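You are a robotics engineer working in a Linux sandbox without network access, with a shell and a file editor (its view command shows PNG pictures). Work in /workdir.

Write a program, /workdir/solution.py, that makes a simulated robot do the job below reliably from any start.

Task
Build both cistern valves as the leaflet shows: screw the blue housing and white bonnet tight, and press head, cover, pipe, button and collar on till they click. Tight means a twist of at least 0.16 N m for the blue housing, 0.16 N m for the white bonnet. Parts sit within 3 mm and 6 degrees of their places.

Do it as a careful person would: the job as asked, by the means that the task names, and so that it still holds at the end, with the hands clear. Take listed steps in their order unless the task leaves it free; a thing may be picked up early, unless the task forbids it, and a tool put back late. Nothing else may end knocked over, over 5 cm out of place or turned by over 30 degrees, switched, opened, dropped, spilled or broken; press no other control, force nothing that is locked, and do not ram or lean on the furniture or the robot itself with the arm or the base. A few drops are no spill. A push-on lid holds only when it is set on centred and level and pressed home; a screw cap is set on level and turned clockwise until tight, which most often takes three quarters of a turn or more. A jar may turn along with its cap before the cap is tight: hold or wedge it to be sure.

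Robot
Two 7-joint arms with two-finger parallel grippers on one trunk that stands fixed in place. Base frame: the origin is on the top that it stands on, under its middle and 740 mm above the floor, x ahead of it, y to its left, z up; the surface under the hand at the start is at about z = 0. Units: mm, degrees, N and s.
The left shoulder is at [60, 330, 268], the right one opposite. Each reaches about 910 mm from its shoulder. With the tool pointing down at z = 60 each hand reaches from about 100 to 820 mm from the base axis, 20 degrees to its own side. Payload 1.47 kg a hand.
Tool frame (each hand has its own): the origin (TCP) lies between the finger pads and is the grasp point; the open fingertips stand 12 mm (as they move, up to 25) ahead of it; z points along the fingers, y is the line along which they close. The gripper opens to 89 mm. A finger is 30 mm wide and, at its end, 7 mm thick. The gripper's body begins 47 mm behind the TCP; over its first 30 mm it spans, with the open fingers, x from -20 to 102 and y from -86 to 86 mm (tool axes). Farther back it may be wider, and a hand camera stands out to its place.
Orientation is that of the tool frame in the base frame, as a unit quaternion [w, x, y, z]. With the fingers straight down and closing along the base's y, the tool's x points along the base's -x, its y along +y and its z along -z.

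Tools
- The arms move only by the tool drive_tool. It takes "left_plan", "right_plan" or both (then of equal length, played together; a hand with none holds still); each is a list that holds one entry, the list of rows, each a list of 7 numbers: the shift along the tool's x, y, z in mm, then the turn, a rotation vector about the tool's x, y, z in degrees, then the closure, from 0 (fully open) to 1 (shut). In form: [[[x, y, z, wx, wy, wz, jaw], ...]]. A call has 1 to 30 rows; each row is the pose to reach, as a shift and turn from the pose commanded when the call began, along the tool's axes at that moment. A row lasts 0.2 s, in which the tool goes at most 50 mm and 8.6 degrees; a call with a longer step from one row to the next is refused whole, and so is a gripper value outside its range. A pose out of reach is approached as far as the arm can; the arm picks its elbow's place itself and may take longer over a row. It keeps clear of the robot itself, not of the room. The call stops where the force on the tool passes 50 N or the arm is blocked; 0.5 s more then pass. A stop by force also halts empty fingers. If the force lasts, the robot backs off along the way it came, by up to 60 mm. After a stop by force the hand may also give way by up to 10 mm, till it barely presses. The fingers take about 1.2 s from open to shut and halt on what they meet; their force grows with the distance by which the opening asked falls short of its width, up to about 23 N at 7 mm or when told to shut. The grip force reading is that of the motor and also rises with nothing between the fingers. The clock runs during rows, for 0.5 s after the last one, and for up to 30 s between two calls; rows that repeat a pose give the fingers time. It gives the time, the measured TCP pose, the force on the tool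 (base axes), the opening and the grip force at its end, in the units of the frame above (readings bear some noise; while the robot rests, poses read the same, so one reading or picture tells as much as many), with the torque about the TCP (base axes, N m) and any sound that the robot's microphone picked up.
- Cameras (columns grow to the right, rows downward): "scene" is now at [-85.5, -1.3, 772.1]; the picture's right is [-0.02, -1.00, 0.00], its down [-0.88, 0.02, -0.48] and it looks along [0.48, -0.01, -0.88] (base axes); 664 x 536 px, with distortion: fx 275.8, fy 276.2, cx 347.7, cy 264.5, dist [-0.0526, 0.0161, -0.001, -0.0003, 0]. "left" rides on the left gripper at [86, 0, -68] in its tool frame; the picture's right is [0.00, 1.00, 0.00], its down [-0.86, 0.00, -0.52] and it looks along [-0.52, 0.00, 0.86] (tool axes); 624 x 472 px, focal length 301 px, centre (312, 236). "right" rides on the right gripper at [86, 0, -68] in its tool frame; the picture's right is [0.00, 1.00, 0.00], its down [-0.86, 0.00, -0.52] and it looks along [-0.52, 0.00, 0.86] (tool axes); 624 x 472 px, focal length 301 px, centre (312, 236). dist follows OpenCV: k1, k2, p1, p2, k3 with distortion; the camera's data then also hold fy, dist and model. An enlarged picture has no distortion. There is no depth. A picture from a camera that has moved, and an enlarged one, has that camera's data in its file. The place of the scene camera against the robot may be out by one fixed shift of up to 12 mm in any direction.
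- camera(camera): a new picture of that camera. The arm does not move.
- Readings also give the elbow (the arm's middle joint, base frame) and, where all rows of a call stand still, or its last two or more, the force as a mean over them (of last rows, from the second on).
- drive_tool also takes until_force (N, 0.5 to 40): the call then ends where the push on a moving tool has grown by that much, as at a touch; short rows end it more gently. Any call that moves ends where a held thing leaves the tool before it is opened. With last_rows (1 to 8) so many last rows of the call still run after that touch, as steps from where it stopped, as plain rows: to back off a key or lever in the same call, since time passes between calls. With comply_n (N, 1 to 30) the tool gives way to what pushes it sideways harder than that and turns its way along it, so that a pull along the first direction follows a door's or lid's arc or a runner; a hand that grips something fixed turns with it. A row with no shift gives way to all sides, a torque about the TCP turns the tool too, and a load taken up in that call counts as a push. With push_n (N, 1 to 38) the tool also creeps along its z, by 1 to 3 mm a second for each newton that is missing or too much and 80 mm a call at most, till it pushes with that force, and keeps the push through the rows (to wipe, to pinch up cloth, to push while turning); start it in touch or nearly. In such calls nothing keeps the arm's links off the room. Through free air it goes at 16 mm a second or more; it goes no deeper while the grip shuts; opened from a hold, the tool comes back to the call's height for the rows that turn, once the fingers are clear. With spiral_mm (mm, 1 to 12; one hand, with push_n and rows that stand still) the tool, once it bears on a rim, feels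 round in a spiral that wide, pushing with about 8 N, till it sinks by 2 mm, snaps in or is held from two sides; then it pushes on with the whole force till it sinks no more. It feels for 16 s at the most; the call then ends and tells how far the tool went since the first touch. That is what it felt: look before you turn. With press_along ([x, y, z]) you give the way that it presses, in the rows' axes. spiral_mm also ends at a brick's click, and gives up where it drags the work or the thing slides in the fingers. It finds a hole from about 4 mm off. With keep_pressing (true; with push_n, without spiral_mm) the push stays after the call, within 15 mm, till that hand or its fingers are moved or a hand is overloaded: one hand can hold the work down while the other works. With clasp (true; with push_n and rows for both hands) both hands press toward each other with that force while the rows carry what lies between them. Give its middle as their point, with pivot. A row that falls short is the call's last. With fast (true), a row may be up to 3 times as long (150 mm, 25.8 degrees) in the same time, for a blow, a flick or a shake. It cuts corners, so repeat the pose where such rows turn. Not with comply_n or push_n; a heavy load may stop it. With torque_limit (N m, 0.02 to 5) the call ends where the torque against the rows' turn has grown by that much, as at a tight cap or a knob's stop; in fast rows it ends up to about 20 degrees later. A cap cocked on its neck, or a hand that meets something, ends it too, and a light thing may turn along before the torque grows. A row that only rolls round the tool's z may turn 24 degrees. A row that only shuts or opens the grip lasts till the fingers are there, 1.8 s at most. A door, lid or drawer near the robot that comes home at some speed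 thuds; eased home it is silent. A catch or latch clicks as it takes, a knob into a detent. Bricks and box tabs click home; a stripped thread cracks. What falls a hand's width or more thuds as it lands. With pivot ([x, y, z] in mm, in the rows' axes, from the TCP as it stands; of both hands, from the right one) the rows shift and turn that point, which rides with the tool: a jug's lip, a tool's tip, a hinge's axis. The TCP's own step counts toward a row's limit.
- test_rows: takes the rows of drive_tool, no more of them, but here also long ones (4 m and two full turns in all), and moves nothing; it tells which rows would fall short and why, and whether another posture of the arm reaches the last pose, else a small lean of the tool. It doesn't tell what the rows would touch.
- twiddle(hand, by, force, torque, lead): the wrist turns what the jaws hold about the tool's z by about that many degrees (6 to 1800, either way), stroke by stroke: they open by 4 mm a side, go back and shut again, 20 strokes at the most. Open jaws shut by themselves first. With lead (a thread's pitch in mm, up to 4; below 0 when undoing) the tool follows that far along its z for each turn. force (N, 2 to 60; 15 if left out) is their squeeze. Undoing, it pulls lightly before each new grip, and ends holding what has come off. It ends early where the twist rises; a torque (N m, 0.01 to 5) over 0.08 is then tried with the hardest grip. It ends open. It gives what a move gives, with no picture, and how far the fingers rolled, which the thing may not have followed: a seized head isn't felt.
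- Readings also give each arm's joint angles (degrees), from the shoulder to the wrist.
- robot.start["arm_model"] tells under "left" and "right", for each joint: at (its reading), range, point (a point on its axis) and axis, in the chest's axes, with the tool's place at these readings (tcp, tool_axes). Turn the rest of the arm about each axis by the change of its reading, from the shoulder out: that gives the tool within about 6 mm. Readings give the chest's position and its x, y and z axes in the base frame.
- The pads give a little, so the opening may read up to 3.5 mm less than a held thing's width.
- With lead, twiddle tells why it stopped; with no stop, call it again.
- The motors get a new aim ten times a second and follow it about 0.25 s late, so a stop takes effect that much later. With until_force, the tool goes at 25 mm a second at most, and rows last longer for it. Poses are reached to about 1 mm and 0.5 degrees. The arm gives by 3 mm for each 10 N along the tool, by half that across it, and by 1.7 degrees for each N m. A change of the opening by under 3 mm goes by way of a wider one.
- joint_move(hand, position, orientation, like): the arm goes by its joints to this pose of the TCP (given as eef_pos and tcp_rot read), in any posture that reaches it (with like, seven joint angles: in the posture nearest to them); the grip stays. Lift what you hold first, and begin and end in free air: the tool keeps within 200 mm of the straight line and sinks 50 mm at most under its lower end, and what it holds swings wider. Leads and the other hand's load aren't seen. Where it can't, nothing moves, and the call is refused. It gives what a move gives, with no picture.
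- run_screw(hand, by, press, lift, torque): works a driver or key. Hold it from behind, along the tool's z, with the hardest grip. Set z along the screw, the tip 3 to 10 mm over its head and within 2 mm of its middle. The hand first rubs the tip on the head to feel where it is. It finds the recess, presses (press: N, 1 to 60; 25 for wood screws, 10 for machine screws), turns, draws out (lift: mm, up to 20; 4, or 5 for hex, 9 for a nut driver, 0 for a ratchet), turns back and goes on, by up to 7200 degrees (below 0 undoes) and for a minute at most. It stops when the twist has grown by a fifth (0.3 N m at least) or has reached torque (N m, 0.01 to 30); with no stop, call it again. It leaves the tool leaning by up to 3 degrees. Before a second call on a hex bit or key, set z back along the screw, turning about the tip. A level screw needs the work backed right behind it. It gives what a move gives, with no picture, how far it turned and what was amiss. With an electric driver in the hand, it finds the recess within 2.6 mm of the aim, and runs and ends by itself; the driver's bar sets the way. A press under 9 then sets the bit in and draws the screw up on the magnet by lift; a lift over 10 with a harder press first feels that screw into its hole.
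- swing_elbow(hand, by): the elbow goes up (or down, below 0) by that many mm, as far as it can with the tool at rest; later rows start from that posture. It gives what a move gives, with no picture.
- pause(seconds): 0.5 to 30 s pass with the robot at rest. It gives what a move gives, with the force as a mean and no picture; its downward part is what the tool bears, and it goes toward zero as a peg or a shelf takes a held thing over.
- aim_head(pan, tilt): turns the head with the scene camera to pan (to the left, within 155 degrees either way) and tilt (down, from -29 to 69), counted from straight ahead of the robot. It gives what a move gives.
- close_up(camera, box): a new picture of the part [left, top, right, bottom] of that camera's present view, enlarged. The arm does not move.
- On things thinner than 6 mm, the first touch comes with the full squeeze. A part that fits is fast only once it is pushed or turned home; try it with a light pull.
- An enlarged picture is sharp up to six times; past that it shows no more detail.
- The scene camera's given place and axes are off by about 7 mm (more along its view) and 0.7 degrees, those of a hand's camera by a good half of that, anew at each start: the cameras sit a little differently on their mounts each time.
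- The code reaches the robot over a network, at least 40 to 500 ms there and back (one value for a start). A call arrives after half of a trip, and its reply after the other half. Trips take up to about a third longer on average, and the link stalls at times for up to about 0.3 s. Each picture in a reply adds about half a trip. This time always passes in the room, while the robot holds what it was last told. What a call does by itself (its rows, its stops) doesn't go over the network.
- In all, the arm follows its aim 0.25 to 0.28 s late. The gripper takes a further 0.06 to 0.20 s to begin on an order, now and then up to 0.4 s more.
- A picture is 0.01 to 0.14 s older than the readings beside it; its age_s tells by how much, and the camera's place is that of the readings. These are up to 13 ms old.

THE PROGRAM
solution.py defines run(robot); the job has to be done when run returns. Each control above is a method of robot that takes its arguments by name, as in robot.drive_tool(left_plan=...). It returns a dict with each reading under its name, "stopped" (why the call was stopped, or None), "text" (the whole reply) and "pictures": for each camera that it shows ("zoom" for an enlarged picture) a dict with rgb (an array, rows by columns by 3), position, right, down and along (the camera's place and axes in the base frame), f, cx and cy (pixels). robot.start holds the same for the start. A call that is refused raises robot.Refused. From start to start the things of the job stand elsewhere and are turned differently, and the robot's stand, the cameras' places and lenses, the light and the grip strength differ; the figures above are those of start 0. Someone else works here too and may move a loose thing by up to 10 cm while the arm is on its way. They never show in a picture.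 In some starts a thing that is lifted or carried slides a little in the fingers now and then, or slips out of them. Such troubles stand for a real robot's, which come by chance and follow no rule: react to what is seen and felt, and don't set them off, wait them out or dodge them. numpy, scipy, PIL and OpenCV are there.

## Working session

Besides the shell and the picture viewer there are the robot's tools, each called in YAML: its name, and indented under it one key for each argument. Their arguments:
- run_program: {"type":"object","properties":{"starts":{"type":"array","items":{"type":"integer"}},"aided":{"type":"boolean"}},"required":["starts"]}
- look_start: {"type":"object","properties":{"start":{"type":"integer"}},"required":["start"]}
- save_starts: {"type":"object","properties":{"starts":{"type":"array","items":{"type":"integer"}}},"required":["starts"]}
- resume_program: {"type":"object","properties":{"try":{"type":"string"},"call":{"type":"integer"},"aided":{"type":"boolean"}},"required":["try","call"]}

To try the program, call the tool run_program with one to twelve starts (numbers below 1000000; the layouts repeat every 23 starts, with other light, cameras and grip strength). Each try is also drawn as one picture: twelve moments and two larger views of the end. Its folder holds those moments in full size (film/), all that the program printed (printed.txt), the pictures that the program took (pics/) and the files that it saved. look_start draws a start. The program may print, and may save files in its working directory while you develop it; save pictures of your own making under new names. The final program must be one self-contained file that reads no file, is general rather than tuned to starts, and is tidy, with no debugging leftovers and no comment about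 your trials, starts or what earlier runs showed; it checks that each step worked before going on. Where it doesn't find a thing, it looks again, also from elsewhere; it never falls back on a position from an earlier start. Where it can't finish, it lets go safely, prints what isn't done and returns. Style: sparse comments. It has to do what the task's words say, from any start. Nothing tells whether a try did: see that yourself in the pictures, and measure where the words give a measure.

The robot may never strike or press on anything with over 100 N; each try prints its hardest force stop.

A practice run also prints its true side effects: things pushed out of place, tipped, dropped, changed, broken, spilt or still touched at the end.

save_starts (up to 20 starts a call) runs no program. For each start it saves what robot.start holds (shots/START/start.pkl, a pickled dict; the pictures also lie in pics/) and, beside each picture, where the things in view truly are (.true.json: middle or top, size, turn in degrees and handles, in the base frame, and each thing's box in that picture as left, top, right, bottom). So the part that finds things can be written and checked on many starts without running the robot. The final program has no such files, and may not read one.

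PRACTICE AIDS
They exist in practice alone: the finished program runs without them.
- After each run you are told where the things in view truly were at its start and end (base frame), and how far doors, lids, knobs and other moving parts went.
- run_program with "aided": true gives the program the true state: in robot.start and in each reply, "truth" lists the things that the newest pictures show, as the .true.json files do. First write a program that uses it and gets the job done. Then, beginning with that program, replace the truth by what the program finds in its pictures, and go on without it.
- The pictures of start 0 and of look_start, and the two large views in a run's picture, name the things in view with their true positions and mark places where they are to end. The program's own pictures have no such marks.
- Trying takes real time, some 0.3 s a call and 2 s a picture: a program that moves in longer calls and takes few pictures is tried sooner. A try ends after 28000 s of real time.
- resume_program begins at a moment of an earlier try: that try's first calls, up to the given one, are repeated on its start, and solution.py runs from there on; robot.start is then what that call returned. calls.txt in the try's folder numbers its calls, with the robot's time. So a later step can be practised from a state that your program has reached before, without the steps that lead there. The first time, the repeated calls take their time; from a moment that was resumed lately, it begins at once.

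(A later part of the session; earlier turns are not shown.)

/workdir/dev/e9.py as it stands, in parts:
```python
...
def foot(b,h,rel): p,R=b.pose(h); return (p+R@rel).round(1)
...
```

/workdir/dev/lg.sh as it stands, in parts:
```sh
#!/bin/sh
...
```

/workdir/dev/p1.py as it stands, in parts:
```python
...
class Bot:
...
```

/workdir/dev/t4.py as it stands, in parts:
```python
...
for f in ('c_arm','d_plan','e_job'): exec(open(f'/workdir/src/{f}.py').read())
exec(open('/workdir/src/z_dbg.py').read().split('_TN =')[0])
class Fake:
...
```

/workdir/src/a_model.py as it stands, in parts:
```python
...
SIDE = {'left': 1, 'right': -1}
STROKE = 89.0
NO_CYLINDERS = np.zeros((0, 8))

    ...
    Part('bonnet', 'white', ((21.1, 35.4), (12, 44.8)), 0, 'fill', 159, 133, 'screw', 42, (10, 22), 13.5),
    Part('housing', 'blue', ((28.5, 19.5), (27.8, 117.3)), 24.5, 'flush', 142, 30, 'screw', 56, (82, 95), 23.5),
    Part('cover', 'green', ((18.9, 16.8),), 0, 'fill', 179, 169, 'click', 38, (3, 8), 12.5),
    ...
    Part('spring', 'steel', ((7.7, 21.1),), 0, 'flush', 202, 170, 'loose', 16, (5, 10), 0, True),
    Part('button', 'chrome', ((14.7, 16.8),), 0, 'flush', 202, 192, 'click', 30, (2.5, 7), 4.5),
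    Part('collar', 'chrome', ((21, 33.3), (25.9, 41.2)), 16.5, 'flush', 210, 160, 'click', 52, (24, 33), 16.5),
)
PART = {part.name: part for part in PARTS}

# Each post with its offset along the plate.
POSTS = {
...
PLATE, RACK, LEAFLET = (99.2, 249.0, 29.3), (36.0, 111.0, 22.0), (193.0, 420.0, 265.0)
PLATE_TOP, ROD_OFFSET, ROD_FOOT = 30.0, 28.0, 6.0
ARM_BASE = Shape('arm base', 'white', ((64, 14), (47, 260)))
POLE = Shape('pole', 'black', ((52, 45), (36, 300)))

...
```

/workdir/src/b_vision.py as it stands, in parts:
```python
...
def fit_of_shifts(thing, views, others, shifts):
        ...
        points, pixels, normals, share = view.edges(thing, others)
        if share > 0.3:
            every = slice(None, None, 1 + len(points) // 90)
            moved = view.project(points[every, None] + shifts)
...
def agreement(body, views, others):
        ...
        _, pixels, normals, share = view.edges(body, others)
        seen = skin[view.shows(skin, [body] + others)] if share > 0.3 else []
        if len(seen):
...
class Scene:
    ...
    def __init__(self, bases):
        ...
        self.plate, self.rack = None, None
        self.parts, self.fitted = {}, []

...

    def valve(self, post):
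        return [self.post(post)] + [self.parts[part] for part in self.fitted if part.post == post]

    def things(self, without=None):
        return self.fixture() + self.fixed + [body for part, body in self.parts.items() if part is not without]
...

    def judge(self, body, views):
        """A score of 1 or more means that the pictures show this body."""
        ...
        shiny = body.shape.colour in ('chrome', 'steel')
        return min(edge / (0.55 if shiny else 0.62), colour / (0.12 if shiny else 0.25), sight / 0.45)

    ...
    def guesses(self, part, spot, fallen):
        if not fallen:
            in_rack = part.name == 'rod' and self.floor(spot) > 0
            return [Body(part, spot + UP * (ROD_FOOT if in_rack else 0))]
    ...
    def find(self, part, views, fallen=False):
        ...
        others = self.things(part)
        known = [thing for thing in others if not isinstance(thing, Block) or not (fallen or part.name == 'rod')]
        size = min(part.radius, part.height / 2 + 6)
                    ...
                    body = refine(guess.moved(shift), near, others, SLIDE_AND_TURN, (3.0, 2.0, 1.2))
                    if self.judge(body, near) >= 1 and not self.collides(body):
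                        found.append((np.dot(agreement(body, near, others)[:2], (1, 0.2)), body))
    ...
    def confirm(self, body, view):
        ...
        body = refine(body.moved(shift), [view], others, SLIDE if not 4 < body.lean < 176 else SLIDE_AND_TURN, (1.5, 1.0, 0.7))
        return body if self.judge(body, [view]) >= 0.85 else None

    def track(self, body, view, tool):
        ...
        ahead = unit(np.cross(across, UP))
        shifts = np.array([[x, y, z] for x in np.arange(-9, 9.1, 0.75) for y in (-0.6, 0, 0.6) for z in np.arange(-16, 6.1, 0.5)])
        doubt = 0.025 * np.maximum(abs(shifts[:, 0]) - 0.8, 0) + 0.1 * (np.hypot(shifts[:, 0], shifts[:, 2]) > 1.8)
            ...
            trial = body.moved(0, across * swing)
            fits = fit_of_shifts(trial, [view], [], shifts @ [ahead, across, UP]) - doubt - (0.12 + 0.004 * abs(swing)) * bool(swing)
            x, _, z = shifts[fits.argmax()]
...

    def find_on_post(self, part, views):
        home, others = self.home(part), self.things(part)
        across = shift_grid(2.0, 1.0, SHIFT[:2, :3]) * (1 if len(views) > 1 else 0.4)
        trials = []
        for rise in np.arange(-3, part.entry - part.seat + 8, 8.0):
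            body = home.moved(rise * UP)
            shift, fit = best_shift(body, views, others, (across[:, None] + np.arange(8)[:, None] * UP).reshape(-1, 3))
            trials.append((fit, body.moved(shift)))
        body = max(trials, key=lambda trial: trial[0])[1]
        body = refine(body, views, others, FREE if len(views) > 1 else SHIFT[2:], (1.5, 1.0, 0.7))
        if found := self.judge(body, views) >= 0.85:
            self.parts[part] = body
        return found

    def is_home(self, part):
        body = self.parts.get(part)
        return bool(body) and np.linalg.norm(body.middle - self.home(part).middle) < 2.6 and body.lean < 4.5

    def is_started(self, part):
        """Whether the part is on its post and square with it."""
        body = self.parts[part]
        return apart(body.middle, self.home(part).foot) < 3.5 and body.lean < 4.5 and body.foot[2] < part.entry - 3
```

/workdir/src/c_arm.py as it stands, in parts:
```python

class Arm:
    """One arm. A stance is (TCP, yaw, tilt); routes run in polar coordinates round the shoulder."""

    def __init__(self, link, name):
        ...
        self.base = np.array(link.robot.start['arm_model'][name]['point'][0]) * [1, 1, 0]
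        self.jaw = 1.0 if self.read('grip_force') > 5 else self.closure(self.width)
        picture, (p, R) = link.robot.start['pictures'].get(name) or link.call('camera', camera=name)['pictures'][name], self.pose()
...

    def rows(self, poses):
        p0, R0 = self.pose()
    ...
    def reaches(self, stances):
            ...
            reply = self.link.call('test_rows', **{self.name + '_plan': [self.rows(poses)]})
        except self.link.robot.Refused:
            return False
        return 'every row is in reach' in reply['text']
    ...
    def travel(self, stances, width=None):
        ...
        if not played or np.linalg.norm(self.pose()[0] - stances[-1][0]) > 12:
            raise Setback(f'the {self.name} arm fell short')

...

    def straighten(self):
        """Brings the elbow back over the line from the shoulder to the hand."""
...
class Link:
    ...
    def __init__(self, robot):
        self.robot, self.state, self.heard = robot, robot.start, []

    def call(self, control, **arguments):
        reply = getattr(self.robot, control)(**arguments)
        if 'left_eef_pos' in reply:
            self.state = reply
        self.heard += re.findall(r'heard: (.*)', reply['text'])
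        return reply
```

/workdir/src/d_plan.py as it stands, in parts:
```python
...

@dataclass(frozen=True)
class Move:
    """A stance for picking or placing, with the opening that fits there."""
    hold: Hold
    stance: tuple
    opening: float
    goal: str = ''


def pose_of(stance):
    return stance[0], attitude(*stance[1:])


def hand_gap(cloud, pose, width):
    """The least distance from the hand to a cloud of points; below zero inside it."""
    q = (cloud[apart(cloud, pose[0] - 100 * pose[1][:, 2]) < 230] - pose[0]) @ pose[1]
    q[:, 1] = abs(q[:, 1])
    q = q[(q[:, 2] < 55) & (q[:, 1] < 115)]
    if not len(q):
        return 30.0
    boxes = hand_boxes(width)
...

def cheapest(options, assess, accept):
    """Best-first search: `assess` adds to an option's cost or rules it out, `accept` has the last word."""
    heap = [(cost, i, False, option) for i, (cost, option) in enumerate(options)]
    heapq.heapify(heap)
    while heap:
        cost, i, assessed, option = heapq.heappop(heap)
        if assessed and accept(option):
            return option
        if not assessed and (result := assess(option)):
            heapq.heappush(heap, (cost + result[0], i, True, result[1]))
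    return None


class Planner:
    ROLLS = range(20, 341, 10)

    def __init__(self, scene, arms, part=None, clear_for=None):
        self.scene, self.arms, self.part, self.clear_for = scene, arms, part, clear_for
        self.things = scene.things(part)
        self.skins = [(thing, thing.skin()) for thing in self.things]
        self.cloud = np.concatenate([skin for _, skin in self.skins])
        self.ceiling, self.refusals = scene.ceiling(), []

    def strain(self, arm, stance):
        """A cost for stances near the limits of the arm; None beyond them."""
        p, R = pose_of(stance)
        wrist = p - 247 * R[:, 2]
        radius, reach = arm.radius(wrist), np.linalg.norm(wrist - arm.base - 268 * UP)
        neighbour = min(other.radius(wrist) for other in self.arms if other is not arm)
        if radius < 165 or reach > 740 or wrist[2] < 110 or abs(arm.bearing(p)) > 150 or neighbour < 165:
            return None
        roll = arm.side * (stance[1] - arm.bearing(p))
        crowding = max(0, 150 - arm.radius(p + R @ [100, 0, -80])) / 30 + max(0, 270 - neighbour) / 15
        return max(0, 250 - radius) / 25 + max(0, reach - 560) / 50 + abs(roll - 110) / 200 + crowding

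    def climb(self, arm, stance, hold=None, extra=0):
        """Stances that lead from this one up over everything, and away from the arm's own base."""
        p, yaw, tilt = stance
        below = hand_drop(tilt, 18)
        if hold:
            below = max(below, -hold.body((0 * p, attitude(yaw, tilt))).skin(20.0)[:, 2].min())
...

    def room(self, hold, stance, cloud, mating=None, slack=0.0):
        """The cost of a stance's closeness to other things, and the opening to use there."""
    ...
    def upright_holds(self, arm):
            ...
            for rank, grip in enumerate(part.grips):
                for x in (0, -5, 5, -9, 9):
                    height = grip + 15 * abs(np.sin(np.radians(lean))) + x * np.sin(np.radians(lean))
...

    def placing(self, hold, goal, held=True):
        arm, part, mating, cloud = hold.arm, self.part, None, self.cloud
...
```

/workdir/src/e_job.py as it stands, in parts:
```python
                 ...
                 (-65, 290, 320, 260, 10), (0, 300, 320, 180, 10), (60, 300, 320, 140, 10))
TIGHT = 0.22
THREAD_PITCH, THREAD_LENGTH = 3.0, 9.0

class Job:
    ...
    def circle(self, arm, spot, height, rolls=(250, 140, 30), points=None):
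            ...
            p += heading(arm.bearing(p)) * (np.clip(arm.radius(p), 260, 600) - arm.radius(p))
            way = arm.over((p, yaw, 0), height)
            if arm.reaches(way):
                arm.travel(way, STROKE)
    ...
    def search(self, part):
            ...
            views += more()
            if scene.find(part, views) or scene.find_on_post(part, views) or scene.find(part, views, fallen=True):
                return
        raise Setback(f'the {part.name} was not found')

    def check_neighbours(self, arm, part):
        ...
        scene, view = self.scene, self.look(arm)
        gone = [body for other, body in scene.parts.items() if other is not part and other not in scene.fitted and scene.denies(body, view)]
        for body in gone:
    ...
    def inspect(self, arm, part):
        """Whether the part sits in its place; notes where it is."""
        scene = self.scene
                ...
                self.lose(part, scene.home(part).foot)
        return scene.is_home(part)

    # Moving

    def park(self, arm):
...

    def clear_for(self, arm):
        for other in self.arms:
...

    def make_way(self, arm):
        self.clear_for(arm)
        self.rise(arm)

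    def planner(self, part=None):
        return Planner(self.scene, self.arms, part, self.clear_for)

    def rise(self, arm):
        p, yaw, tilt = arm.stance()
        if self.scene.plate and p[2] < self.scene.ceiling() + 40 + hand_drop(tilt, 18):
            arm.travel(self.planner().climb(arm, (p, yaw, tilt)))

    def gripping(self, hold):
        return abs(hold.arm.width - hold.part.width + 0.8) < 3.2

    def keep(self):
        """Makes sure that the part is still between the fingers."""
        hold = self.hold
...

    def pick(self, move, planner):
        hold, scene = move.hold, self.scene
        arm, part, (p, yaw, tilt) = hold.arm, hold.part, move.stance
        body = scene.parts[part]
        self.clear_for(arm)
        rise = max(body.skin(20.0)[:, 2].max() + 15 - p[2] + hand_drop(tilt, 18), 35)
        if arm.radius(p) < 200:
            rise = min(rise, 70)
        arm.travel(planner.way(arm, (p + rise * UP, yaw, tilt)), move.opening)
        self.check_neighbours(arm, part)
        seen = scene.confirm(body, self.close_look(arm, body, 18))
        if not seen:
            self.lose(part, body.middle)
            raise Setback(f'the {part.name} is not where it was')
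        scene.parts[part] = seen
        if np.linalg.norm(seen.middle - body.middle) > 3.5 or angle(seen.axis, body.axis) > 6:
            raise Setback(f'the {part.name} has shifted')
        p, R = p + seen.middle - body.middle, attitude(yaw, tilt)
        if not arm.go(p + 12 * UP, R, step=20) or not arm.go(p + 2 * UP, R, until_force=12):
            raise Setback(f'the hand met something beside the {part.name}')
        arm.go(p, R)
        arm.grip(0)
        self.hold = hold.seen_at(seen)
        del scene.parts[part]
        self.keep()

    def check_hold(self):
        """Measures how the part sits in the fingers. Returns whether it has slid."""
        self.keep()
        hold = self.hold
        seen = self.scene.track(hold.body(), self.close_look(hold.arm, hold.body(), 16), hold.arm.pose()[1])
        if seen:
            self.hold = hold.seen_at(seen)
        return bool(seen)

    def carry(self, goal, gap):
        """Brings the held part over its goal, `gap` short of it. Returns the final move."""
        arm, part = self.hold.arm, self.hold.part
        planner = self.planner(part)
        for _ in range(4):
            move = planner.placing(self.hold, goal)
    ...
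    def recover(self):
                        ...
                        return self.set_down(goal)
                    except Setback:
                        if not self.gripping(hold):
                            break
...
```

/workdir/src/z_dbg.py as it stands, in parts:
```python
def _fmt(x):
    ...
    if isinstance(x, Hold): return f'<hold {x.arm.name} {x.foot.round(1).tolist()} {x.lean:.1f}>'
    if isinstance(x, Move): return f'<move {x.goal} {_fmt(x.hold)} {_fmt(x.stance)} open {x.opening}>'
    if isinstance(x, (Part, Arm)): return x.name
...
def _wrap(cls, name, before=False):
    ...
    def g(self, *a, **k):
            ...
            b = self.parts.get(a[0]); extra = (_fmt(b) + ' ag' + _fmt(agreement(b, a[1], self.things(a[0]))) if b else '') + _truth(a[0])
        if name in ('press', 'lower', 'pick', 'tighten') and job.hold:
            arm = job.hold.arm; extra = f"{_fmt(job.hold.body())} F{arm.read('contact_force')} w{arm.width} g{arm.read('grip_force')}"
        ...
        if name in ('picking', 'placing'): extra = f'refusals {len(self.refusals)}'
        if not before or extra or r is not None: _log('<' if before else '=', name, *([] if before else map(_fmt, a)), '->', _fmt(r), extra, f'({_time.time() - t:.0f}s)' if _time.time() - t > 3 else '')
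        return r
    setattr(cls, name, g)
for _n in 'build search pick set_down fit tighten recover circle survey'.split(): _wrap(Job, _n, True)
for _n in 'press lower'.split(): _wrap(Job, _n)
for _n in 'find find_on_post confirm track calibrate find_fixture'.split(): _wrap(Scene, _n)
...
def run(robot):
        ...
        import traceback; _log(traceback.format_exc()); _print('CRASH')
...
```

```bash
cd /workdir; cat > dev/calls.py <<'E'
import sys; sys.path.insert(0,'/workdir/dev')
from rec import *
run,a,b=sys.argv[1],int(sys.argv[2]),int(sys.argv[3])
for i,(name,k,r,tag) in enumerate(load('/workdir/runs/'+run,False)):
    if a<=i<=b and 'left_eef_pos' in r:
        h=k.get('hand') or list(k)[0][:-5]
        print(i,name,{x:(np.round(y,1).tolist() if not isinstance(y,str) else y) for x,y in k.items() if 'plan' not in x},r['time_s'],r[h+'_eef_pos'],'F',r[h+'_contact_force'],'T',r[h+'_torque'],'w',r[h+'_gripper_width'],[l[:90] for l in r['text'].split('\n') if not l.startswith(('left_','right_','chest','head','time','stops')) and 'joints allow' not in l])
E
python3 dev/calls.py 018_start0 333 340; for s in 0 1 2 3 8 12; do echo $s $(grep -E 'heard|> build' runs/018_start$s/log.txt | grep -oE 'build \w+|heard: [a-z, ]*' | sed 's/build //; s/heard: /*/' | tr '\n' ' '); done; for s in 2 12; do for p in rod spring button; do dev/lg.sh 018_start$s "build $p" 200 170 | awk '/< build/{exit} /> fit/{f=1} f' | grep -E 'lower|press|heard|find_on|touch' ; done; done
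```

```text
334 drive_tool {} 628.4 [293.3, 10.6, 294.9] F [-0.8, -0.4, 0.1] T [0.04, -0.08, -0.02] w 8.0 []
336 drive_tool {} 629.5 [295.6, 9.8, 282.5] F [-0.7, 0.1, 0.3] T [0.01, -0.02, 0.0] w 8.0 []
337 drive_tool {'until_force': 5} 630.9 [295.6, 11.0, 275.9] F [1.2, -0.9, -0.2] T [0.01, 0.03, 0.0] w 8.0 ['stopped in row 4 (right hand): the force on the tool changed by as much as was asked; the ']
338 drive_tool {'push_n': 7, 'press_along': [0.0, 0.0, 1.0], 'spiral_mm': 3} 653.5 [295.8, 9.4, 204.0] F [-1.1, 1.6, 7.2] T [0.06, 0.07, 0.0] w 8.0 ['the right tool went since the first touch: [0.3, -1.8, -1.1]', 'heard: pop']
339 drive_tool {} 655.1 [295.8, 9.3, 204.0] F [-0.5, 0.5, 0.8] T [0.02, -0.03, -0.02] w 24.1 []
340 drive_tool {} 656.1 [294.4, 7.9, 237.3] F [1.0, -0.1, 0.7] T [0.04, -0.01, -0.03] w 24.1 []
0 seal teal strainer piston diaphragm yellow bonnet housing cover *snap head *snap pipe *snap rod *pop spring *snap button *snap collar *snap
1 seal teal strainer
2 seal teal strainer piston diaphragm yellow bonnet housing cover *snap head *snap pipe *snap rod spring button *snap collar *snap
3 seal teal *thud strainer piston diaphragm yellow bonnet housing
8 seal teal strainer piston diaphragm yellow bonnet housing cover *snap head *snap
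12 seal teal strainer piston diaphragm yellow bonnet housing cover *snap head *snap pipe *snap rod *pop spring *snap button *pop collar *snap, snap
 309  609.4     # drive_tool  | the left tool went since the first touch: [-1.5, 0.4, -72.3] | stopped in row 1 (left hand): it sank and bears again, or is held from two 
 309  609.4    = press 7 -> None <rod [295.2, 59.9, 95.8] lean 0.3> F[-0.9, -0.2, 0.4] w8.0 g27.4 (10s)
 309  609.4   = lower 96.00 -> True <rod [295.2, 59.9, 95.8] lean 0.3> F[-0.9, -0.2, 0.4] w8.0 g27.4 (11s)
 312  611.6   = find_on_post rod (.) -> False <rod [295.2, 59.9, 95.8] lean 0.3> ag(0.77 0.40 0.40) TRUE [295.0, 60.0] z[96.0, 202.0] tilt 0 
 322  623.9   = find_on_post rod (. . . .) -> True <rod [296.0, 60.9, 95.4] lean 0.5> ag(0.90 0.55 1.58) TRUE [295.0, 60.0] z[96.0, 202.0] tilt 0 
 336  641.4   = lower 170.00 -> True <spring [297.5, 59.8, 170.6] lean 0.1> F[-0.5, 0.0, 1.9] w15.8 g28.1 
 339  643.6   = find_on_post spring (.) -> True <spring [296.1, 59.7, 174.9] lean 0.0> ag(0.58 0.80 1.00) TRUE [297.0, 60.0] z[170.0, 192.0] tilt 0 
 349  655.7   = find_on_post spring (. . . .) -> True <spring [298.0, 60.5, 168.1] lean 2.8> ag(0.81 0.85 2.70) TRUE [297.0, 60.0] z[170.0, 192.0] tilt 0 
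 361  685.5   = lower 170.00 -> True <spring [295.2, 61.0, 169.1] lean 0.4> F[-0.5, 0.4, -0.6] w16.4 g27.7 
 364  687.5   = find_on_post spring (.) -> True <spring [295.7, 61.3, 167.9] lean 0.0> ag(0.62 0.77 0.68) TRUE [294.0, 61.0] z[170.0, 192.0] tilt 0 
 381  711.8   = lower 192.00 -> True <button [295.7, 58.6, 193.4] lean 0.2> F[-0.4, 0.7, 3.4] w29.1 g27.8 
 382  713.2   = press 9 -> None <button [296.0, 58.4, 193.1] lean 0.4> F[-0.8, 1.4, 7.0] w29.1 g28.4 
 383  714.6    # drive_tool  | heard: snap
 383  714.6   = press 13 -> None <button [296.0, 58.4, 192.2] lean 0.5> F[-3.1, 5.0, 13.8] w29.1 g28.1 
 386  717.5   = find_on_post button (.) -> True <button [296.1, 61.3, 190.6] lean 0.0> ag(0.82 0.28 1.00) TRUE [295.0, 60.0] z[193.0, 211.0] tilt 0 
 296  705.3     # drive_tool  | the left tool went since the first touch: [-1.2, -1.3, -1.6] | heard: pop
 296  705.3    = press 7 -> None <rod [295.0, 107.4, 94.3] lean 0.4> F[-1.2, -0.3, 7.3] w8.1 g20.9 (24s)
 296  705.3   = lower 96.00 -> True <rod [295.0, 107.4, 94.3] lean 0.4> F[-1.2, -0.3, 7.3] w8.1 g20.9 (25s)
 299  708.4   = find_on_post rod (.) -> False <rod [295.0, 107.4, 94.3] lean 0.4> ag(0.65 0.34 0.37) TRUE [295.0, 109.0] z[96.0, 202.0] tilt 0 
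 309  724.7   = find_on_post rod (. . . .) -> True <rod [295.3, 108.8, 95.5] lean 0.3> ag(0.91 0.50 1.58) TRUE [295.0, 109.0] z[96.0, 202.0] tilt 0 
 323  743.5   = lower 170.00 -> True <spring [295.8, 108.7, 171.0] lean 0.4> F[-0.4, -0.1, 1.9] w16.4 g20.8 
 326  746.2   = find_on_post spring (.) -> True <spring [296.4, 108.6, 167.2] lean 0.0> ag(0.83 0.82 0.63) TRUE [296.0, 109.0] z[171.0, 193.0] tilt 0 
 336  760.9   = find_on_post spring (. . . .) -> True <spring [296.7, 107.7, 173.9] lean 2.7> ag(0.77 0.77 3.82) TRUE [296.0, 109.0] z[171.0, 193.0] tilt 0 
 349  796.1    # drive_tool  | heard: snap | stopped in row 1 (right hand): UNTIL; 
 350  806.1     # drive_tool  | the right tool went since the first touch: [-1.3, 3.8, -0.8] | stopped in row 1 (right hand): it sank and bears again, or is held from two
 350  806.1    = press 7 -> None <spring [295.0, 112.1, 171.9] lean 2.1> F[-0.8, -2.2, 0.9] w15.4 g21.1 (14s)
 350  806.1   = lower 170.00 -> True <spring [295.0, 112.1, 171.9] lean 2.1> F[-0.8, -2.2, 0.9] w15.4 g21.1 (16s)
 353  808.8   = find_on_post spring (.) -> True <spring [296.4, 110.2, 170.4] lean 0.0> ag(0.64 0.76 0.93) TRUE [295.0, 112.0] z[170.0, 192.0] tilt 0 
 370  853.7     # drive_tool  | the left tool went since the first touch: [-2.4, 0.3, -0.2] | heard: pop
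 370  853.7    = press 7 -> None <button [293.4, 109.3, 192.7] lean 0.4> F[1.1, 1.1, 7.5] w29.4 g21.0 (25s)
 370  853.7   = lower 192.00 -> True <button [293.4, 109.3, 192.7] lean 0.4> F[1.1, 1.1, 7.5] w29.4 g21.0 (26s)
 373  856.8   = find_on_post button (.) -> True <button [294.8, 110.2, 191.3] lean 0.0> ag(0.85 0.18 1.00) TRUE [294.0, 110.0] z[194.0, 212.0] tilt 0 
```

```bash
cd /workdir; python3 - <<'E'
import sys; sys.path.insert(0,'dev')
from rec import *
from scipy.spatial.transform import Rotation
rows=[]
for s in (0,2,12,8):
    st=None
    for i,(name,k,r,tag) in enumerate(load(f'runs/018_start{s}',False)):
        if 'left_eef_pos' not in r: continue
        if name=='drive_tool' and not r['stopped'] and 'push_n' not in k and st is not None:
            h=list(k)[0][:-5]; q=st[h+'_tcp_rot']; R=Rotation.from_quat(q[1:]+q[:1]).as_matrix(); d=R@np.array(list(k.values())[0][0][-1][:3])
            e=np.array(r[h+'_eef_pos'])-st[h+'_eef_pos']-d
            if np.linalg.norm(st[h+'_contact_force'])<2 and np.linalg.norm(r[h+'_contact_force'])<2: rows.append((np.linalg.norm(d),*d,*e,'until_force' in k))
        st=r
a=np.array(rows)
for lo,hi in ((0,.01),(.01,3),(3,8),(8,15),(15,40),(40,100),(100,900)):
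  for u in (0,1):
    m=(a[:,0]>=lo)&(a[:,0]<hi)&(a[:,7]==u)
    if m.sum()>2:
        e=np.hypot(a[m,4],a[m,5]); dd=a[m,1:3]; g=(dd*a[m,4:6]).sum()/((dd**2).sum()+1e-9)
        print(lo,hi,u,m.sum(),'lat med/90/max',np.percentile(e,[50,90,100]).round(2),'z mean/sd',a[m,6].mean().round(2),a[m,6].std().round(2),'gain',round(g,2))
E
```

```text
0 0.01 0 108 lat med/90/max [0.1  0.46 1.24] z mean/sd 0.0 0.25 gain 0.0
0.01 3 0 62 lat med/90/max [0.61 1.19 1.49] z mean/sd -0.04 0.43 gain 0.23
3 8 0 9 lat med/90/max [0.61 0.94 1.36] z mean/sd -0.12 0.6 gain 0.16
8 15 0 75 lat med/90/max [0.64 1.52 2.46] z mean/sd -0.01 0.64 gain 0.27
8 15 1 65 lat med/90/max [0.74 1.31 1.68] z mean/sd 0.01 0.49 gain 0.08
15 40 0 132 lat med/90/max [0.76 1.98 6.89] z mean/sd -0.58 2.07 gain -0.0
15 40 1 7 lat med/90/max [0.59 1.75 2.31] z mean/sd 0.59 0.94 gain -0.02
40 100 0 79 lat med/90/max [0.86 1.87 2.79] z mean/sd -0.1 1.09 gain 0.0
40 100 1 4 lat med/90/max [0.9  1.13 1.22] z mean/sd 1.05 0.38 gain -0.45
100 900 0 231 lat med/90/max [1.5  2.99 5.73] z mean/sd -0.09 1.6 gain 0.0
```

```bash
cd /workdir; python3 - <<'E'
def sub(p,pairs):
    s=open(p).read()
    for a,b in pairs:
        assert a in s,(p,a[:70])
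        s=s.replace(a,b)
    open(p,'w').write(s)
def between(p,a,b,new):
    s=open(p).read(); i=s.index(a); j=s.index(b,i) if b else len(s)
    open(p,'w').write(s[:i]+new+s[j:])

sub('src/a_model.py',[
("56, (82, 95), 23.5)","56, (87, 97), 23.5)"),
("'flush', 202, 192, 'click'","'flush', 202, 193, 'click'"),
("POLE = Shape('pole', 'black', ((52, 45), (36, 300)))","POLE = Shape('pole', 'black', ((52, 45), (36, 480)))"),
("PLATE_TOP, ROD_OFFSET, ROD_FOOT = 30.0, 28.0, 6.0","PLATE_TOP, ROD_FOOT = 30.0, 6.0"),
("STROKE = 89.0\n","STROKE, WRIST = 89.0, 247.0\n"),
("PART = {part.name: part for part in PARTS}\n","PART = {part.name: part for part in PARTS}\nROD, SPRING = PART['rod'], PART['spring']\n"),
])
sub('src/b_vision.py',[
("part.name == 'rod' and","part is ROD and"),("fallen or part.name == 'rod'","fallen or part is ROD"),
("        if share > 0.3:\n","        if share > 0.22:\n"),("if share > 0.3 else []","if share > 0.22 else []"),
("def judge(self, body, views):","def judge(self, body, views, enough=0.45):"),("sight / 0.45)","sight / enough)"),
("if self.judge(body, near) >= 1 and","if self.judge(body, near, 1.1 if fallen else 0.45) >= 1 and"),
("self.judge(body, [view]) >= 0.85","self.judge(body, [view], 0.3) >= 0.85"),
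("self.parts, self.fitted = {}, []","self.parts = {}"),
("""    def valve(self, post):
        return [self.post(post)] + [self.parts[part] for part in self.fitted if part.post == post]

""",""),
("np.arange(-16, 6.1, 0.5)","np.arange(-16, 8.1, 0.5)"),
("fits = fit_of_shifts(trial, [view], [], shifts @ [ahead, across, UP]) - doubt - (0.12 + 0.004 * abs(swing)) * bool(swing)",
 "fits = fit_of_shifts(trial, [view], self.things(body.shape), shifts @ [ahead, across, UP])\n            fits -= doubt + (0.12 + 0.004 * abs(swing)) * bool(swing)"),
])
between('src/b_vision.py',"    def find_on_post",None,'''    def find_on_post(self, part, views):
        home, others = self.home(part), self.things(part)
        across = shift_grid(2.0, 1.0, SHIFT[:2, :3]) * (1 if len(views) > 1 else 0.5)
        shifts, trials = (across[:, None] + np.arange(-1.5, 2)[:, None] * UP).reshape(-1, 3), []
        for rise in np.arange(0, part.entry - part.seat + 8, 4.0):
            body = home.moved(rise * UP)
            shift, fit = best_shift(body, views, others, shifts)
            trials.append((fit + 0.05 * (rise == 0), body.moved(shift)))
        body = max(trials, key=lambda trial: trial[0])[1]
        if len(views) > 1:
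            body = refine(body, views, others, SLIDE if part is SPRING else FREE, (1.5, 1.0, 0.7))
        if found := self.judge(body, views, 0.3) >= 0.85:
            self.parts[part] = body
        return found

    def is_home(self, part):
        if not self.is_started(part):
            return False
        off = self.parts[part].middle - self.home(part).middle
        return np.hypot(*off[:2]) < 2.4 and abs(off[2]) < (5 if part is SPRING else 2.4)

    def is_started(self, part):
        """Whether the part is on its post and square with it."""
        body = self.parts.get(part)
        return bool(body) and apart(body.middle, self.home(part).foot) < 4 and body.lean < 4.5 and body.foot[2] < part.entry - 3
''')

sub('src/c_arm.py',[
("        self.jaw = 1.0 if","        self.neighbour = self.base * [1, -1, 1]\n        self.jaw = 1.0 if"),
("""        except self.link.robot.Refused:
            return False""","""        except Setback:
            return False"""),
("""        except self.link.robot.Refused:
            pass""","""        except Setback:
            pass"""),
("    def rows(self, poses):",'''    def way_out(self, stance):
        """The shortest level shift that takes the hand from between the robot's own parts."""
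        p, R = pose_of(stance)
        shifts = np.array([d * heading(a) for d in range(0, 301, 10) for a in (0, -30, 30, -60, 60, -90, 90)])
        keep_off = (self.base, 225), (self.neighbour, 265), (np.zeros(3), 190)
        free = [apart(point + shifts, centre) >= radius for point in (p, p - WRIST * R[:, 2]) for centre, radius in keep_off]
        return shifts[np.all(free, 0).argmax()]

    def rows(self, poses):'''),
("""        reply = getattr(self.robot, control)(**arguments)
""","""        try:
            reply = getattr(self.robot, control)(**arguments)
        except self.robot.Refused as refusal:
            raise Setback(f'{control} was refused: {refusal}')
"""),
("self.heard += re.findall(r'heard: (.*)', reply['text'])","for sounds in re.findall(r'heard: (.*)', reply['text']):\n            self.heard.update(re.findall(r'\\w+', sounds))"),
("robot, robot.start, []","robot, robot.start, set()"),
("""            raise Setback(f'the {self.name} arm fell short')""","""            raise Setback(self.link.state['stopped'] or f'the {self.name} arm fell short')"""),
("    def straighten(self):",'''    def settle(self, p, R=None):
        """Goes to a pose and trims away the sideways error."""
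        self.go(p, R)
        for _ in range(4):
            if apart(self.pose()[0], p) > 0.7:
                self.go(p + 0.2 * (self.pose()[0] - p), R)

    def straighten(self):'''),
("\n\nclass Arm:",'''

def pose_of(stance):
    return stance[0], attitude(*stance[1:])


def shifted(stance, shift):
    return (stance[0] + shift, *stance[1:])


class Arm:'''),
])

p='src/d_plan.py'
between(p,"@dataclass(frozen=True)\nclass Move","def hand_gap",'''@dataclass(frozen=True)
class Move:
    """A stance for picking or placing, the opening that fits there, and the way out from over it."""
    hold: Hold
    stance: tuple
    opening: float
    climb: list = None

    def pose(self, hold):
        """The tool's pose that puts the part in the same place after it has slid in the fingers."""
        _, yaw, tilt = self.stance
        return pose_of(hold.stance(self.hold.body(pose_of(self.stance)).foot, yaw, tilt - self.hold.lean))


''')
between(p,"def cheapest","    def room(",'''def cheapest(options, assess, accept):
    """Best-first search: `assess` adds to an option's cost or rules it out, `accept` has the last word."""
    heap = [(cost, i, False, option) for i, (cost, option) in enumerate(options)]
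    heapq.heapify(heap)
    while heap:
        cost, i, assessed, option = heapq.heappop(heap)
        if assessed and (result := accept(option)):
            return result
        if not assessed and (result := assess(option)):
            heapq.heappush(heap, (cost + result[0], i, True, result[1]))
    return None


def strain(arm, stance):
    """A cost for stances near the limits of the arm; infinite beyond them."""
    p, R = pose_of(stance)
    wrist = p - WRIST * R[:, 2]
    radius, reach, elbow_room = arm.radius(wrist), np.linalg.norm(wrist - arm.base - 268 * UP), apart(wrist, arm.neighbour)
    if radius < 165 or reach > 740 or wrist[2] < 110 or abs(arm.bearing(p)) > 150 or elbow_room < 250:
        return np.inf
    roll = arm.side * (stance[1] - arm.bearing(p))
    crowding = max(0, 150 - arm.radius(p + R @ [100, 0, -80])) / 30 + max(0, 300 - min(elbow_room, apart(p, arm.neighbour))) / 25
    return max(0, 250 - radius) / 25 + max(0, reach - 560) / 50 + abs(roll - 110) / 200 + crowding


class Planner:
    """Finds grips, stances and ways for one part. `make_way` readies the arms before a way is tested."""
    ROLLS = range(20, 341, 10)

    def __init__(self, scene, arms, part, make_way):
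        self.scene, self.arms, self.part, self.make_way = scene, arms, part, make_way
        self.skins = [(thing, thing.skin()) for thing in scene.things(part)]
        self.cloud = np.concatenate([skin for _, skin in self.skins])
        self.ceiling, self.refusals = scene.ceiling(), []

    def clears(self, arm, stances, hold):
        poses = [pose for a, b in zip(stances, stances[1:]) for pose in arm.swing(a, b, 15, 10)]
        return all(hand_gap(self.cloud, pose, 70) > 8 and (not hold or body_gap(self.cloud, hold.body(pose)) > 8) for pose in poses)

    def climbs(self, arm, stance, hold):
        """Ways from a stance up over everything and out into the open, the likelier one first."""
        p, R = pose_of(stance)
        below = max(hand_drop(stance[2], 18), -hold.body((0 * p, R)).skin(20.0)[:, 2].min() if hold else 0)
        top, out = max(self.ceiling + 25 + below - p[2], 0), arm.way_out(stance)
        if not out.any():
            return [[stance, shifted(stance, top * UP)]]
        rises = sorted({min(rise, top) for rise in (0, 25, 60, 110, top)})
        ways = [[shifted(stance, shift) for shift in (0, rise * UP, rise * UP + out, top * UP + out)] for rise in rises]
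        ways = [way for way in ways[:-1] if self.clears(arm, way[1:], hold)][:1] + ways[-1:]
        return ways if arm.radius(p - WRIST * R[:, 2]) < 205 else ways[::-1]

    def way(self, arm, climb, hold=None):
        """Stances from the present one, over everything, and down the climb."""
        for extra in (0, 50, 110):
            ends = [shifted(stance, extra * UP) for stance in (arm.stance(), climb[-1])]
            if self.clears(arm, ends, hold):
                break
        return ends + climb[::-1]

    def routed(self, move, lift, held):
        """The move with a climb down which the arm can come to `lift` over it, or None."""
        arm, (p, yaw, tilt) = move.hold.arm, move.stance
        refused = [stance for refuser, stance in self.refusals if refuser is arm]
        if len(refused) > 30 or any(apart(s[0], p) < 25 and abs(s[1] - yaw) < 16 and abs(s[2] - tilt) < 6 for s in refused):
            return None
        self.make_way(arm)
        for climb in self.climbs(arm, shifted(move.stance, lift * UP), move.hold):
            if arm.reaches(self.way(arm, climb, move.hold if held else None) + [move.stance]):
                return replace(move, climb=climb)
        self.refusals.append((arm, move.stance))
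        return None

''')
between(p,"    def placing(",None,'''    def stances(self, hold, goal, spot, slack=0.0):
        """The (strain, stance) pairs that put the held part down at that spot."""
        arm, options = hold.arm, []
        for tip, z in self.poses_for(hold, goal, slack):
            for roll in self.ROLLS:
                yaw = arm.yaw_at(spot, roll)
                stance = hold.stance(spot * [1, 1, 0] + z * UP - heading(yaw) * np.sin(np.radians(tip)) * self.part.height / 2, yaw, tip)
                options.append((strain(arm, stance), stance))
        return [option for option in options if option[0] < np.inf]

    def placing(self, hold, goal, held=True):
        """The best move to the goal. A part that is already held may pass closer than was planned."""
        part, slack, mating, cloud = self.part, 2.5 * held, None, self.cloud
        if goal == 'post':
            spots, lift = [(0, self.scene.post(part.post).foot)], part.entry - part.seat + 20
            own = np.array([isinstance(thing, Body) and apart(thing.foot, spots[0][1]) < 5 for thing, _ in self.skins])
            mating, cloud = (np.concatenate([skin for (_, skin), pick in zip(self.skins, side) if pick]) for side in (own, ~own))
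        else:
            spots, lift = self.free_spots(hold.arm), 20

        def assess(stance):
            room = self.room(hold, stance, cloud, mating, slack)
            return room and (room[0], Move(hold, stance, room[1]))

        options = [(cost + more, stance) for cost, spot in spots for more, stance in self.stances(hold, goal, spot, slack)]
        return cheapest(options, assess, lambda move: self.routed(move, lift, held))

    def onward(self, hold, goal):
        """What it will cost to go on to the goal with this hold."""
        if goal != 'post':
            return 0 if self.poses_for(hold, goal) else np.inf
        least = min((cost for cost, _ in self.stances(hold, goal, self.scene.post(self.part.post).foot)), default=np.inf)
        return least + 3 * (self.part.joint == 'screw' and hold.lean != 0)

    def picking(self, body, goal, square=False):
        """The best grasp of the body from which it can go on to the goal; if square, along its axis."""
        own, options, dead_ends = body.skin(3.0), [], set()
        for arm in self.arms:
            headings = self.headings(arm, body)
            holds = self.upright_holds(arm) if body.lean < 35 else self.fallen_holds(arm, {tip for _, tip in headings})
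            for cost, hold in holds:
                if (not square or hold.lean == hold.foot[0] == 0) and (onward := self.onward(hold, goal)) < np.inf:
                    for yaw, tip in headings[::1 if body.lean < 35 or len(headings) < 3 else 3]:
                        stance = hold.stance(body.foot, yaw, tip)
                        if -37 < stance[2] < 66 and (effort := strain(arm, stance)) < np.inf:
                            options.append((cost + effort + onward, (hold, stance)))

        def assess(option):
            hold, stance = option
            room = hold not in dead_ends and self.room(hold, stance, self.cloud)
            if room and hand_gap(own, pose_of(stance), self.part.width + 4) > 0.5:
                return room[0], Move(hold, stance, room[1])

        def accept(move):
            p, _, tilt = move.stance
            lift = max(own[:, 2].max() + 15 + hand_drop(tilt, 18) - p[2], 35)
            if move.hold in dead_ends or not (move := self.routed(move, lift, held=False)):
                return None
            if self.placing(move.hold, goal, held=False):
                return move
            dead_ends.add(move.hold)

        self.refusals = []
        return cheapest(options, assess, accept)
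''')
sub(p,[("for x in (0, -5, 5, -9, 9):","for x in (0,) if part.joint == 'screw' and not lean else (0, -5, 5, -9, 9):"),
("(not square or hold.lean == hold.foot[0] == 0)","not (square and hold.lean)")])

p='src/e_job.py'
sub(p,[
("""            way = arm.over((p, yaw, 0), height)
""","""            way = arm.over((p + arm.way_out((p, yaw, 0)), yaw, 0), height)
"""),
("other not in scene.fitted and scene.denies(body, view)]","not scene.is_started(other) and scene.denies(body, view)]"),
("""            if scene.find(part, views) or scene.find_on_post(part, views) or scene.find(part, views, fallen=True):
                return
""","""            if scene.find(part, views) or scene.find_on_post(part, views):
                return
            if scene.find(part, views, fallen=True):
                spot = scene.parts.pop(part).middle
                close = self.circle(self.nearest_arm(spot), spot, scene.ceiling() + 50)
                if scene.find(part, close, fallen=True):
                    return
                views += close
"""),
("""        return scene.is_home(part)

    # Moving""","""
    # Moving"""),
('"""Whether the part sits in its place; notes where it is."""','"""Notes where on its post the part sits."""'),
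])
between(p,"    def clear_for","    def gripping",'''    def make_way(self, arm):
        for other in self.arms:
            if other is not arm:
                self.park(other)
        self.rise(arm)

    def planner(self, part=None):
        return Planner(self.scene, self.arms, part, self.make_way)

    def rise(self, arm):
        if self.scene.plate:
            hold = self.hold if self.hold and self.hold.arm is arm else None
            climbs = self.planner(hold and hold.part).climbs(arm, arm.stance(), hold)
            if np.linalg.norm(climbs[0][-1][0] - arm.pose()[0]) > 11:
                arm.travel(climbs[0] if len(climbs) == 1 or arm.reaches(climbs[0]) else climbs[1])

''')
between(p,"    def pick(",None,'''    def pick(self, move, planner):
        hold, scene = move.hold, self.scene
        arm, part, (p, R) = hold.arm, hold.part, pose_of(move.stance)
        body = scene.parts[part]
        arm.travel(planner.way(arm, move.climb), move.opening)
        self.check_neighbours(arm, part)
        seen = scene.confirm(body, self.close_look(arm, body, 18))
        if not seen:
            self.lose(part, body.middle)
            raise Setback(f'the {part.name} is not where it was')
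        scene.parts[part] = seen
        if np.linalg.norm(seen.middle - body.middle) > 3.5 or angle(seen.axis, body.axis) > 6:
            raise Setback(f'the {part.name} has shifted')
        p = p + seen.middle - body.middle
        if not arm.go(p + 12 * UP, R, step=20) or not arm.go(p + 2 * UP, R, until_force=12):
            raise Setback(f'the hand met something beside the {part.name}')
        arm.go(p, R)
        arm.grip(0)
        self.hold = hold.seen_at(seen)
        del scene.parts[part]
        self.keep()

    def check_hold(self):
        """Measures how the part sits in the fingers."""
        self.keep()
        hold = self.hold
        seen = self.scene.track(hold.body(), self.close_look(hold.arm, hold.body(), 16), hold.arm.pose()[1])
        if seen:
            self.hold = hold.seen_at(seen)

    def carry(self, goal):
        """Brings the held part over its goal. Returns the tool's pose there and the opening to let go with."""
        arm, planner = self.hold.arm, self.planner(self.hold.part)
        move = planner.placing(self.hold, goal)
        if not move:
            raise Setback(f'the {self.hold.part.name} cannot be put down from this grip')
        arm.travel(planner.way(arm, move.climb, self.hold))
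        self.check_hold()
        return *move.pose(self.hold), move.opening

    def set_down(self, goal):
        arm, part = self.hold.arm, self.hold.part
        p, R, opening = self.carry(goal)
        arm.go(p - 4 * UP, R, step=3, until_force=3)
        self.keep()
        self.release(opening)
        body = self.scene.parts[part]
        self.scene.parts[part] = Body(part, body.foot * [1, 1, 0]) if goal == 'stand' else body.moved(-body.skin()[:, 2].min() * UP)
        self.withdraw(arm, part)

    def press(self, force, way=-UP, rows=4, **options):
        arm = self.hold.arm
        arm.still(rows, push_n=force, press_along=(arm.pose()[1].T @ way).tolist(), **options)
        self.keep()

    def lower(self, height):
        """Slides the held part down its post till its foot is at that height. It feels round only on a rim."""
        arm, part = self.hold.arm, self.hold.part
        spirals = [3, 3, 6]

        def left():
            return self.hold.body().foot[2] - height

        for _ in range(8):
            arm.go(arm.pose()[0] - (left() + 0.5) * UP, step=5, until_force=5)
            self.keep()
            stop = left()
            if stop > 2.5:
                self.press(5)
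            if left() > max(stop - 3, 2.5):
                self.check_hold()
                if left() < min(7.5, part.entry - part.seat - 3):
                    return
                if not spirals:
                    break
                self.press(7, rows=1, spiral_mm=spirals.pop(0))
            if left() < -5:
                break
            if left() < 2.5:
                return
        raise Setback(f'the {part.name} did not go on')

    def click(self):
        """Presses the held part home. Where no snap is heard, a light pull tells whether it is fast."""
        for force in (9, 13, 17):
            if 'snap' not in self.link.heard:
                self.press(force)
        height = self.hold.body().foot[2]
        if 'snap' not in self.link.heard:
            self.press(2.5, UP, rows=1)
        if self.hold.body().foot[2] < height + 3:
            self.secured.add(self.hold.part)

    def tighten(self):
        arm, part = self.hold.arm, self.hold.part
        for _ in range(4):
            reply = self.link.call('twiddle', hand=arm.name, by=720, force=20, torque=TIGHT, lead=THREAD_PITCH)
            arm.jaw = arm.closure(arm.width)
            if 'torque asked' in reply['text']:
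                self.secured.add(part)
            if 'stopped' in reply['text']:
                return

    def fit(self, started=False):
        """Puts the held part on its post, makes it fast and lets go."""
        arm, part = self.hold.arm, self.hold.part
        opening = part.width + 10
        if not started:
            p, R, opening = self.carry('post')
            arm.settle(p + (part.entry - part.seat + 6) * UP, R)
        self.lower(part.seat + THREAD_LENGTH * (part.joint == 'screw'))
        if part is SPRING:
            arm.settle(arm.pose()[0] + (self.scene.home(part).foot - self.hold.body().foot) * [1, 1, 0])
        if part.joint == 'click':
            self.click()
        if part.joint == 'screw' and abs(self.hold.lean) < 3:
            self.tighten()
        self.release(max(opening, arm.width))
        self.withdraw(arm, part)
        self.inspect(arm, part)

    # The job

    def step(self, part):
        scene = self.scene
        if part not in scene.parts:
            return self.search(part)
        body, planner = scene.parts[part], self.planner(part)
        if scene.is_started(part) and (move := planner.picking(body, 'post', square=part.joint == 'screw')):
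            self.pick(move, planner)
            return self.fit(started=True)
        can_stand = part is not ROD
        goals = ['post'] * (body.lean < 35 or not can_stand) + ['stand'] * can_stand + ['lie'] * (body.lean >= 35)
        for goal in goals:
            if move := planner.picking(body, goal):
                self.pick(move, planner)
                move.hold.arm.travel(move.climb)
                return self.fit() if goal == 'post' else self.set_down(goal)
        raise Setback(f'no grip on the {part.name} was found')

    def let_go(self):
        """Sets the held part down on a free spot or, failing that, on whatever is under it."""
        hold = self.hold
        hold.arm.still(3)
        for goal in ('stand', 'lie'):
            try:
                if self.hold and self.gripping(hold):
                    self.set_down(goal)
            except Setback as setback:
                print(setback)
        if self.hold:
            if self.gripping(hold):
                hold.arm.go(hold.arm.pose()[0] - hold.body().skin()[:, 2].min() * UP, step=8, until_force=3)
            self.hold = None
            self.lose(hold.part, hold.body().middle)
            hold.arm.grip(hold.part.width + 10)

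    def recover(self):
        """Gets the hands empty and clear after a setback."""
        if self.hold:
            self.let_go()
        for arm in self.arms:
            try:
                self.rise(arm)
            except Setback:
                arm.straighten()

    def undone(self):
        return [part for part in PARTS if not (self.scene.is_home(part) and (part.joint == 'loose' or part in self.secured))]

    def build(self):
        tries = dict.fromkeys(PARTS, STEPS_PER_PART)
        while (undone := self.undone()) and tries[part := undone[0]]:
            tries[part] -= 1
            self.link.heard.clear()
            try:
                self.step(part)
            except Setback as setback:
                print(f'{part.name}: {setback}')
                self.recover()
            if 'pop' in self.link.heard:
                self.secured -= {other for other in PARTS if other.joint == 'click' and other.post == part.post}

    def run(self):
        try:
            self.explore()
            self.build()
            for arm in self.arms:
                self.park(arm)
        except Setback as setback:
            print(setback)
        left = [part.name for part in self.undone()] if self.scene.plate else ['all']
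        print('Not done: ' + ', '.join(left) if left else 'Both valves are built.')


def run(robot):
    Job(robot).run()
''')
sub(p,[("TIGHT = 0.22\n","TIGHT, STEPS_PER_PART = 0.22, 9\n")])
sub('src/z_dbg.py',[
("f'<move {x.goal} {_fmt(x.hold)}","f'<move {_fmt(x.hold)}"),("open {x.opening}>'","open {x.opening} c{len(x.climb or [])}>'"),
("'build search pick set_down fit tighten recover circle survey'","'step search pick set_down fit tighten recover circle survey'"),
("'press lower'.split()","'press lower click'.split()"),("('press', 'lower', 'pick', 'tighten')","('press', 'lower', 'pick', 'tighten', 'click')"),
("[p.name for p in PARTS if p not in job.scene.fitted]","[p.name for p in job.undone()]"),("len(job.scene.fitted), 'fitted'","len(job.undone()), 'undone'"),
("_log('<' if before else '=', name, *([] if before else map(_fmt, a)),","_log('<' if before else '=', name, *([] if before else map(_fmt, a)), *([k] if k and name == 'press' else []),"),
])
E
cat > src/x_pull.py <<'E'

_click = Job.click
def _click2(self):
    _click(self)
    _log('PULLTEST'); self.press(2.5, UP, rows=1)
Job.click = _click2
E
./mk.sh dev x_pull.py; python3 -m pyflakes solution.py 2>/dev/null | head
```

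```text
1643 solution.py
```

```bash
cd /workdir; cat > dev/t4.py <<'E'
exec(open('/workdir/dev/t3.py').read().split("if __name__")[0])
for f in ('c_arm','d_plan','e_job'): exec(open(f'/workdir/src/{f}.py').read())
exec(open('/workdir/src/z_dbg.py').read().split('_TN =')[0])
class Fake:
    Refused=KeyError
    def __init__(s,start): s.start=start
    def test_rows(s,**k): return {'text':'every row is in reach'}
for run in sys.argv[1:]:
    sc,S,Rg,truth=survey(run)
    link=Link(Fake(next(load(run))[2])); arms=[Arm(link,n) for n in SIDE]
    for p in PARTS:
        if p in sc.parts:
            t=time.time(); pl=Planner(sc,arms,p,lambda a:0); m=pl.picking(sc.parts[p],'post'); n=m and pl.placing(m.hold,'post'); print(p.name,_fmt(m),m and (_fmt(n.stance),len(n.climb)),round(time.time()-t,1))
        sc.parts[p]=sc.home(p)
E
python3 dev/t4.py runs/014_start3 2>&1 | tail -16 | cut -c1-200
```

```text
14.934113502502441
seal <move <hold left [0.0, 0.0, 25.3] 0.0> ([212.7, 554.8, 25.3] 165.83 0.00) open 59 c2> ('([194.7, 159.5, 71.3] 58.32 0.00)', 4) 0.3
teal float <move <hold right [-5.2, 0.0, 46.7] 12.0> ([27.7, -132.5, 46.8] 50.31 12.00) open 70 c4> ('([198.3, 51.6, 106.8] -39.31 12.00)', 2) 1.2
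strainer <move <hold right [0.0, 0.0, 47.1] 0.0> ([294.0, -241.3, 47.1] -89.24 0.00) open 28 c2> ('([194.7, 54.5, 172.1] -39.31 0.00)', 2) 0.7
piston <move <hold left [12.1, 0.0, 82.0] -12.0> ([355.5, 355.5, 82.7] 115.87 -12.00) open 40 c2> ('([192.8, 154.7, 137.7] 68.32 -12.00)', 4) 1.2
diaphragm <move <hold left [0.0, 0.0, 26.6] 0.0> ([371.0, 166.5, 26.6] 82.27 0.00) open 41 c2> ('([194.7, 54.5, 171.6] 46.06 0.00)', 2) 0.5
yellow float <move <hold left [7.3, 0.0, 42.0] -22.0> ([233.3, 293.1, 41.6] 129.84 -22.00) open 59 c4> ('([191.4, 151.2, 102.6] 68.32 -22.00)', 4) 1.1
bonnet <move <hold right [0.0, 0.0, 33.9] 0.0> ([396.4, 38.5, 33.9] -62.39 0.00) open 58 c2> ('([194.7, 54.5, 166.9] -39.31 0.00)', 2) 0.7
housing <move <hold left [0.0, 0.0, 108.8] 0.0> ([7.8, 170.1, 108.8] 1.91 0.00) open 72 c4> ('([194.7, 159.5, 138.8] 58.32 0.00)', 4) 1.0
cover <move <hold right [0.0, 0.0, 27.3] 0.0> ([263.3, -146.2, 27.3] -67.88 0.00) open 54 c2> ('([194.7, 54.5, 196.3] -39.31 0.00)', 2) 0.6
head <move <hold left [2.7, 0.0, 34.5] -12.0> ([104.0, 186.2, 34.3] 28.71 -12.00) open 73 c4> ('([193.1, 155.3, 174.3] 68.32 -12.00)', 4) 9.9
pipe <move <hold right [-7.9, 0.0, 62.5] 12.0> ([100.5, -62.5, 62.8] 2.48 12.00) open 34 c4> ('([191.2, -4.4, 92.8] -132.24 12.00)', 4) 9.3
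rod <move <hold left [18.1, 0.0, 110.2] -12.0> ([317.2, 23.0, 117.5] 60.65 -12.00) open 24 c2> ('([192.8, 154.7, 207.5] 68.32 -12.00)', 4) 0.5
spring <move <hold left [-1.7, 0.0, 33.1] 12.0> ([178.9, -91.7, 32.8] 35.10 12.00) open 32 c2> ('([199.9, 160.3, 202.8] 8.32 12.00)', 4) 0.8
button <move <hold left [5.3, 0.0, 33.6] -31.0> ([165.7, 385.4, 31.5] 198.73 -31.00) open 46 c4> ('([190.0, 147.6, 224.5] 68.32 -31.00)', 4) 1.0
collar <move <hold left [0.0, 0.0, 46.5] 0.0> ([311.1, 545.5, 46.5] 150.64 0.00) open 68 c2> ('([194.7, 159.5, 206.5] 58.32 0.00)', 4) 0.4
```

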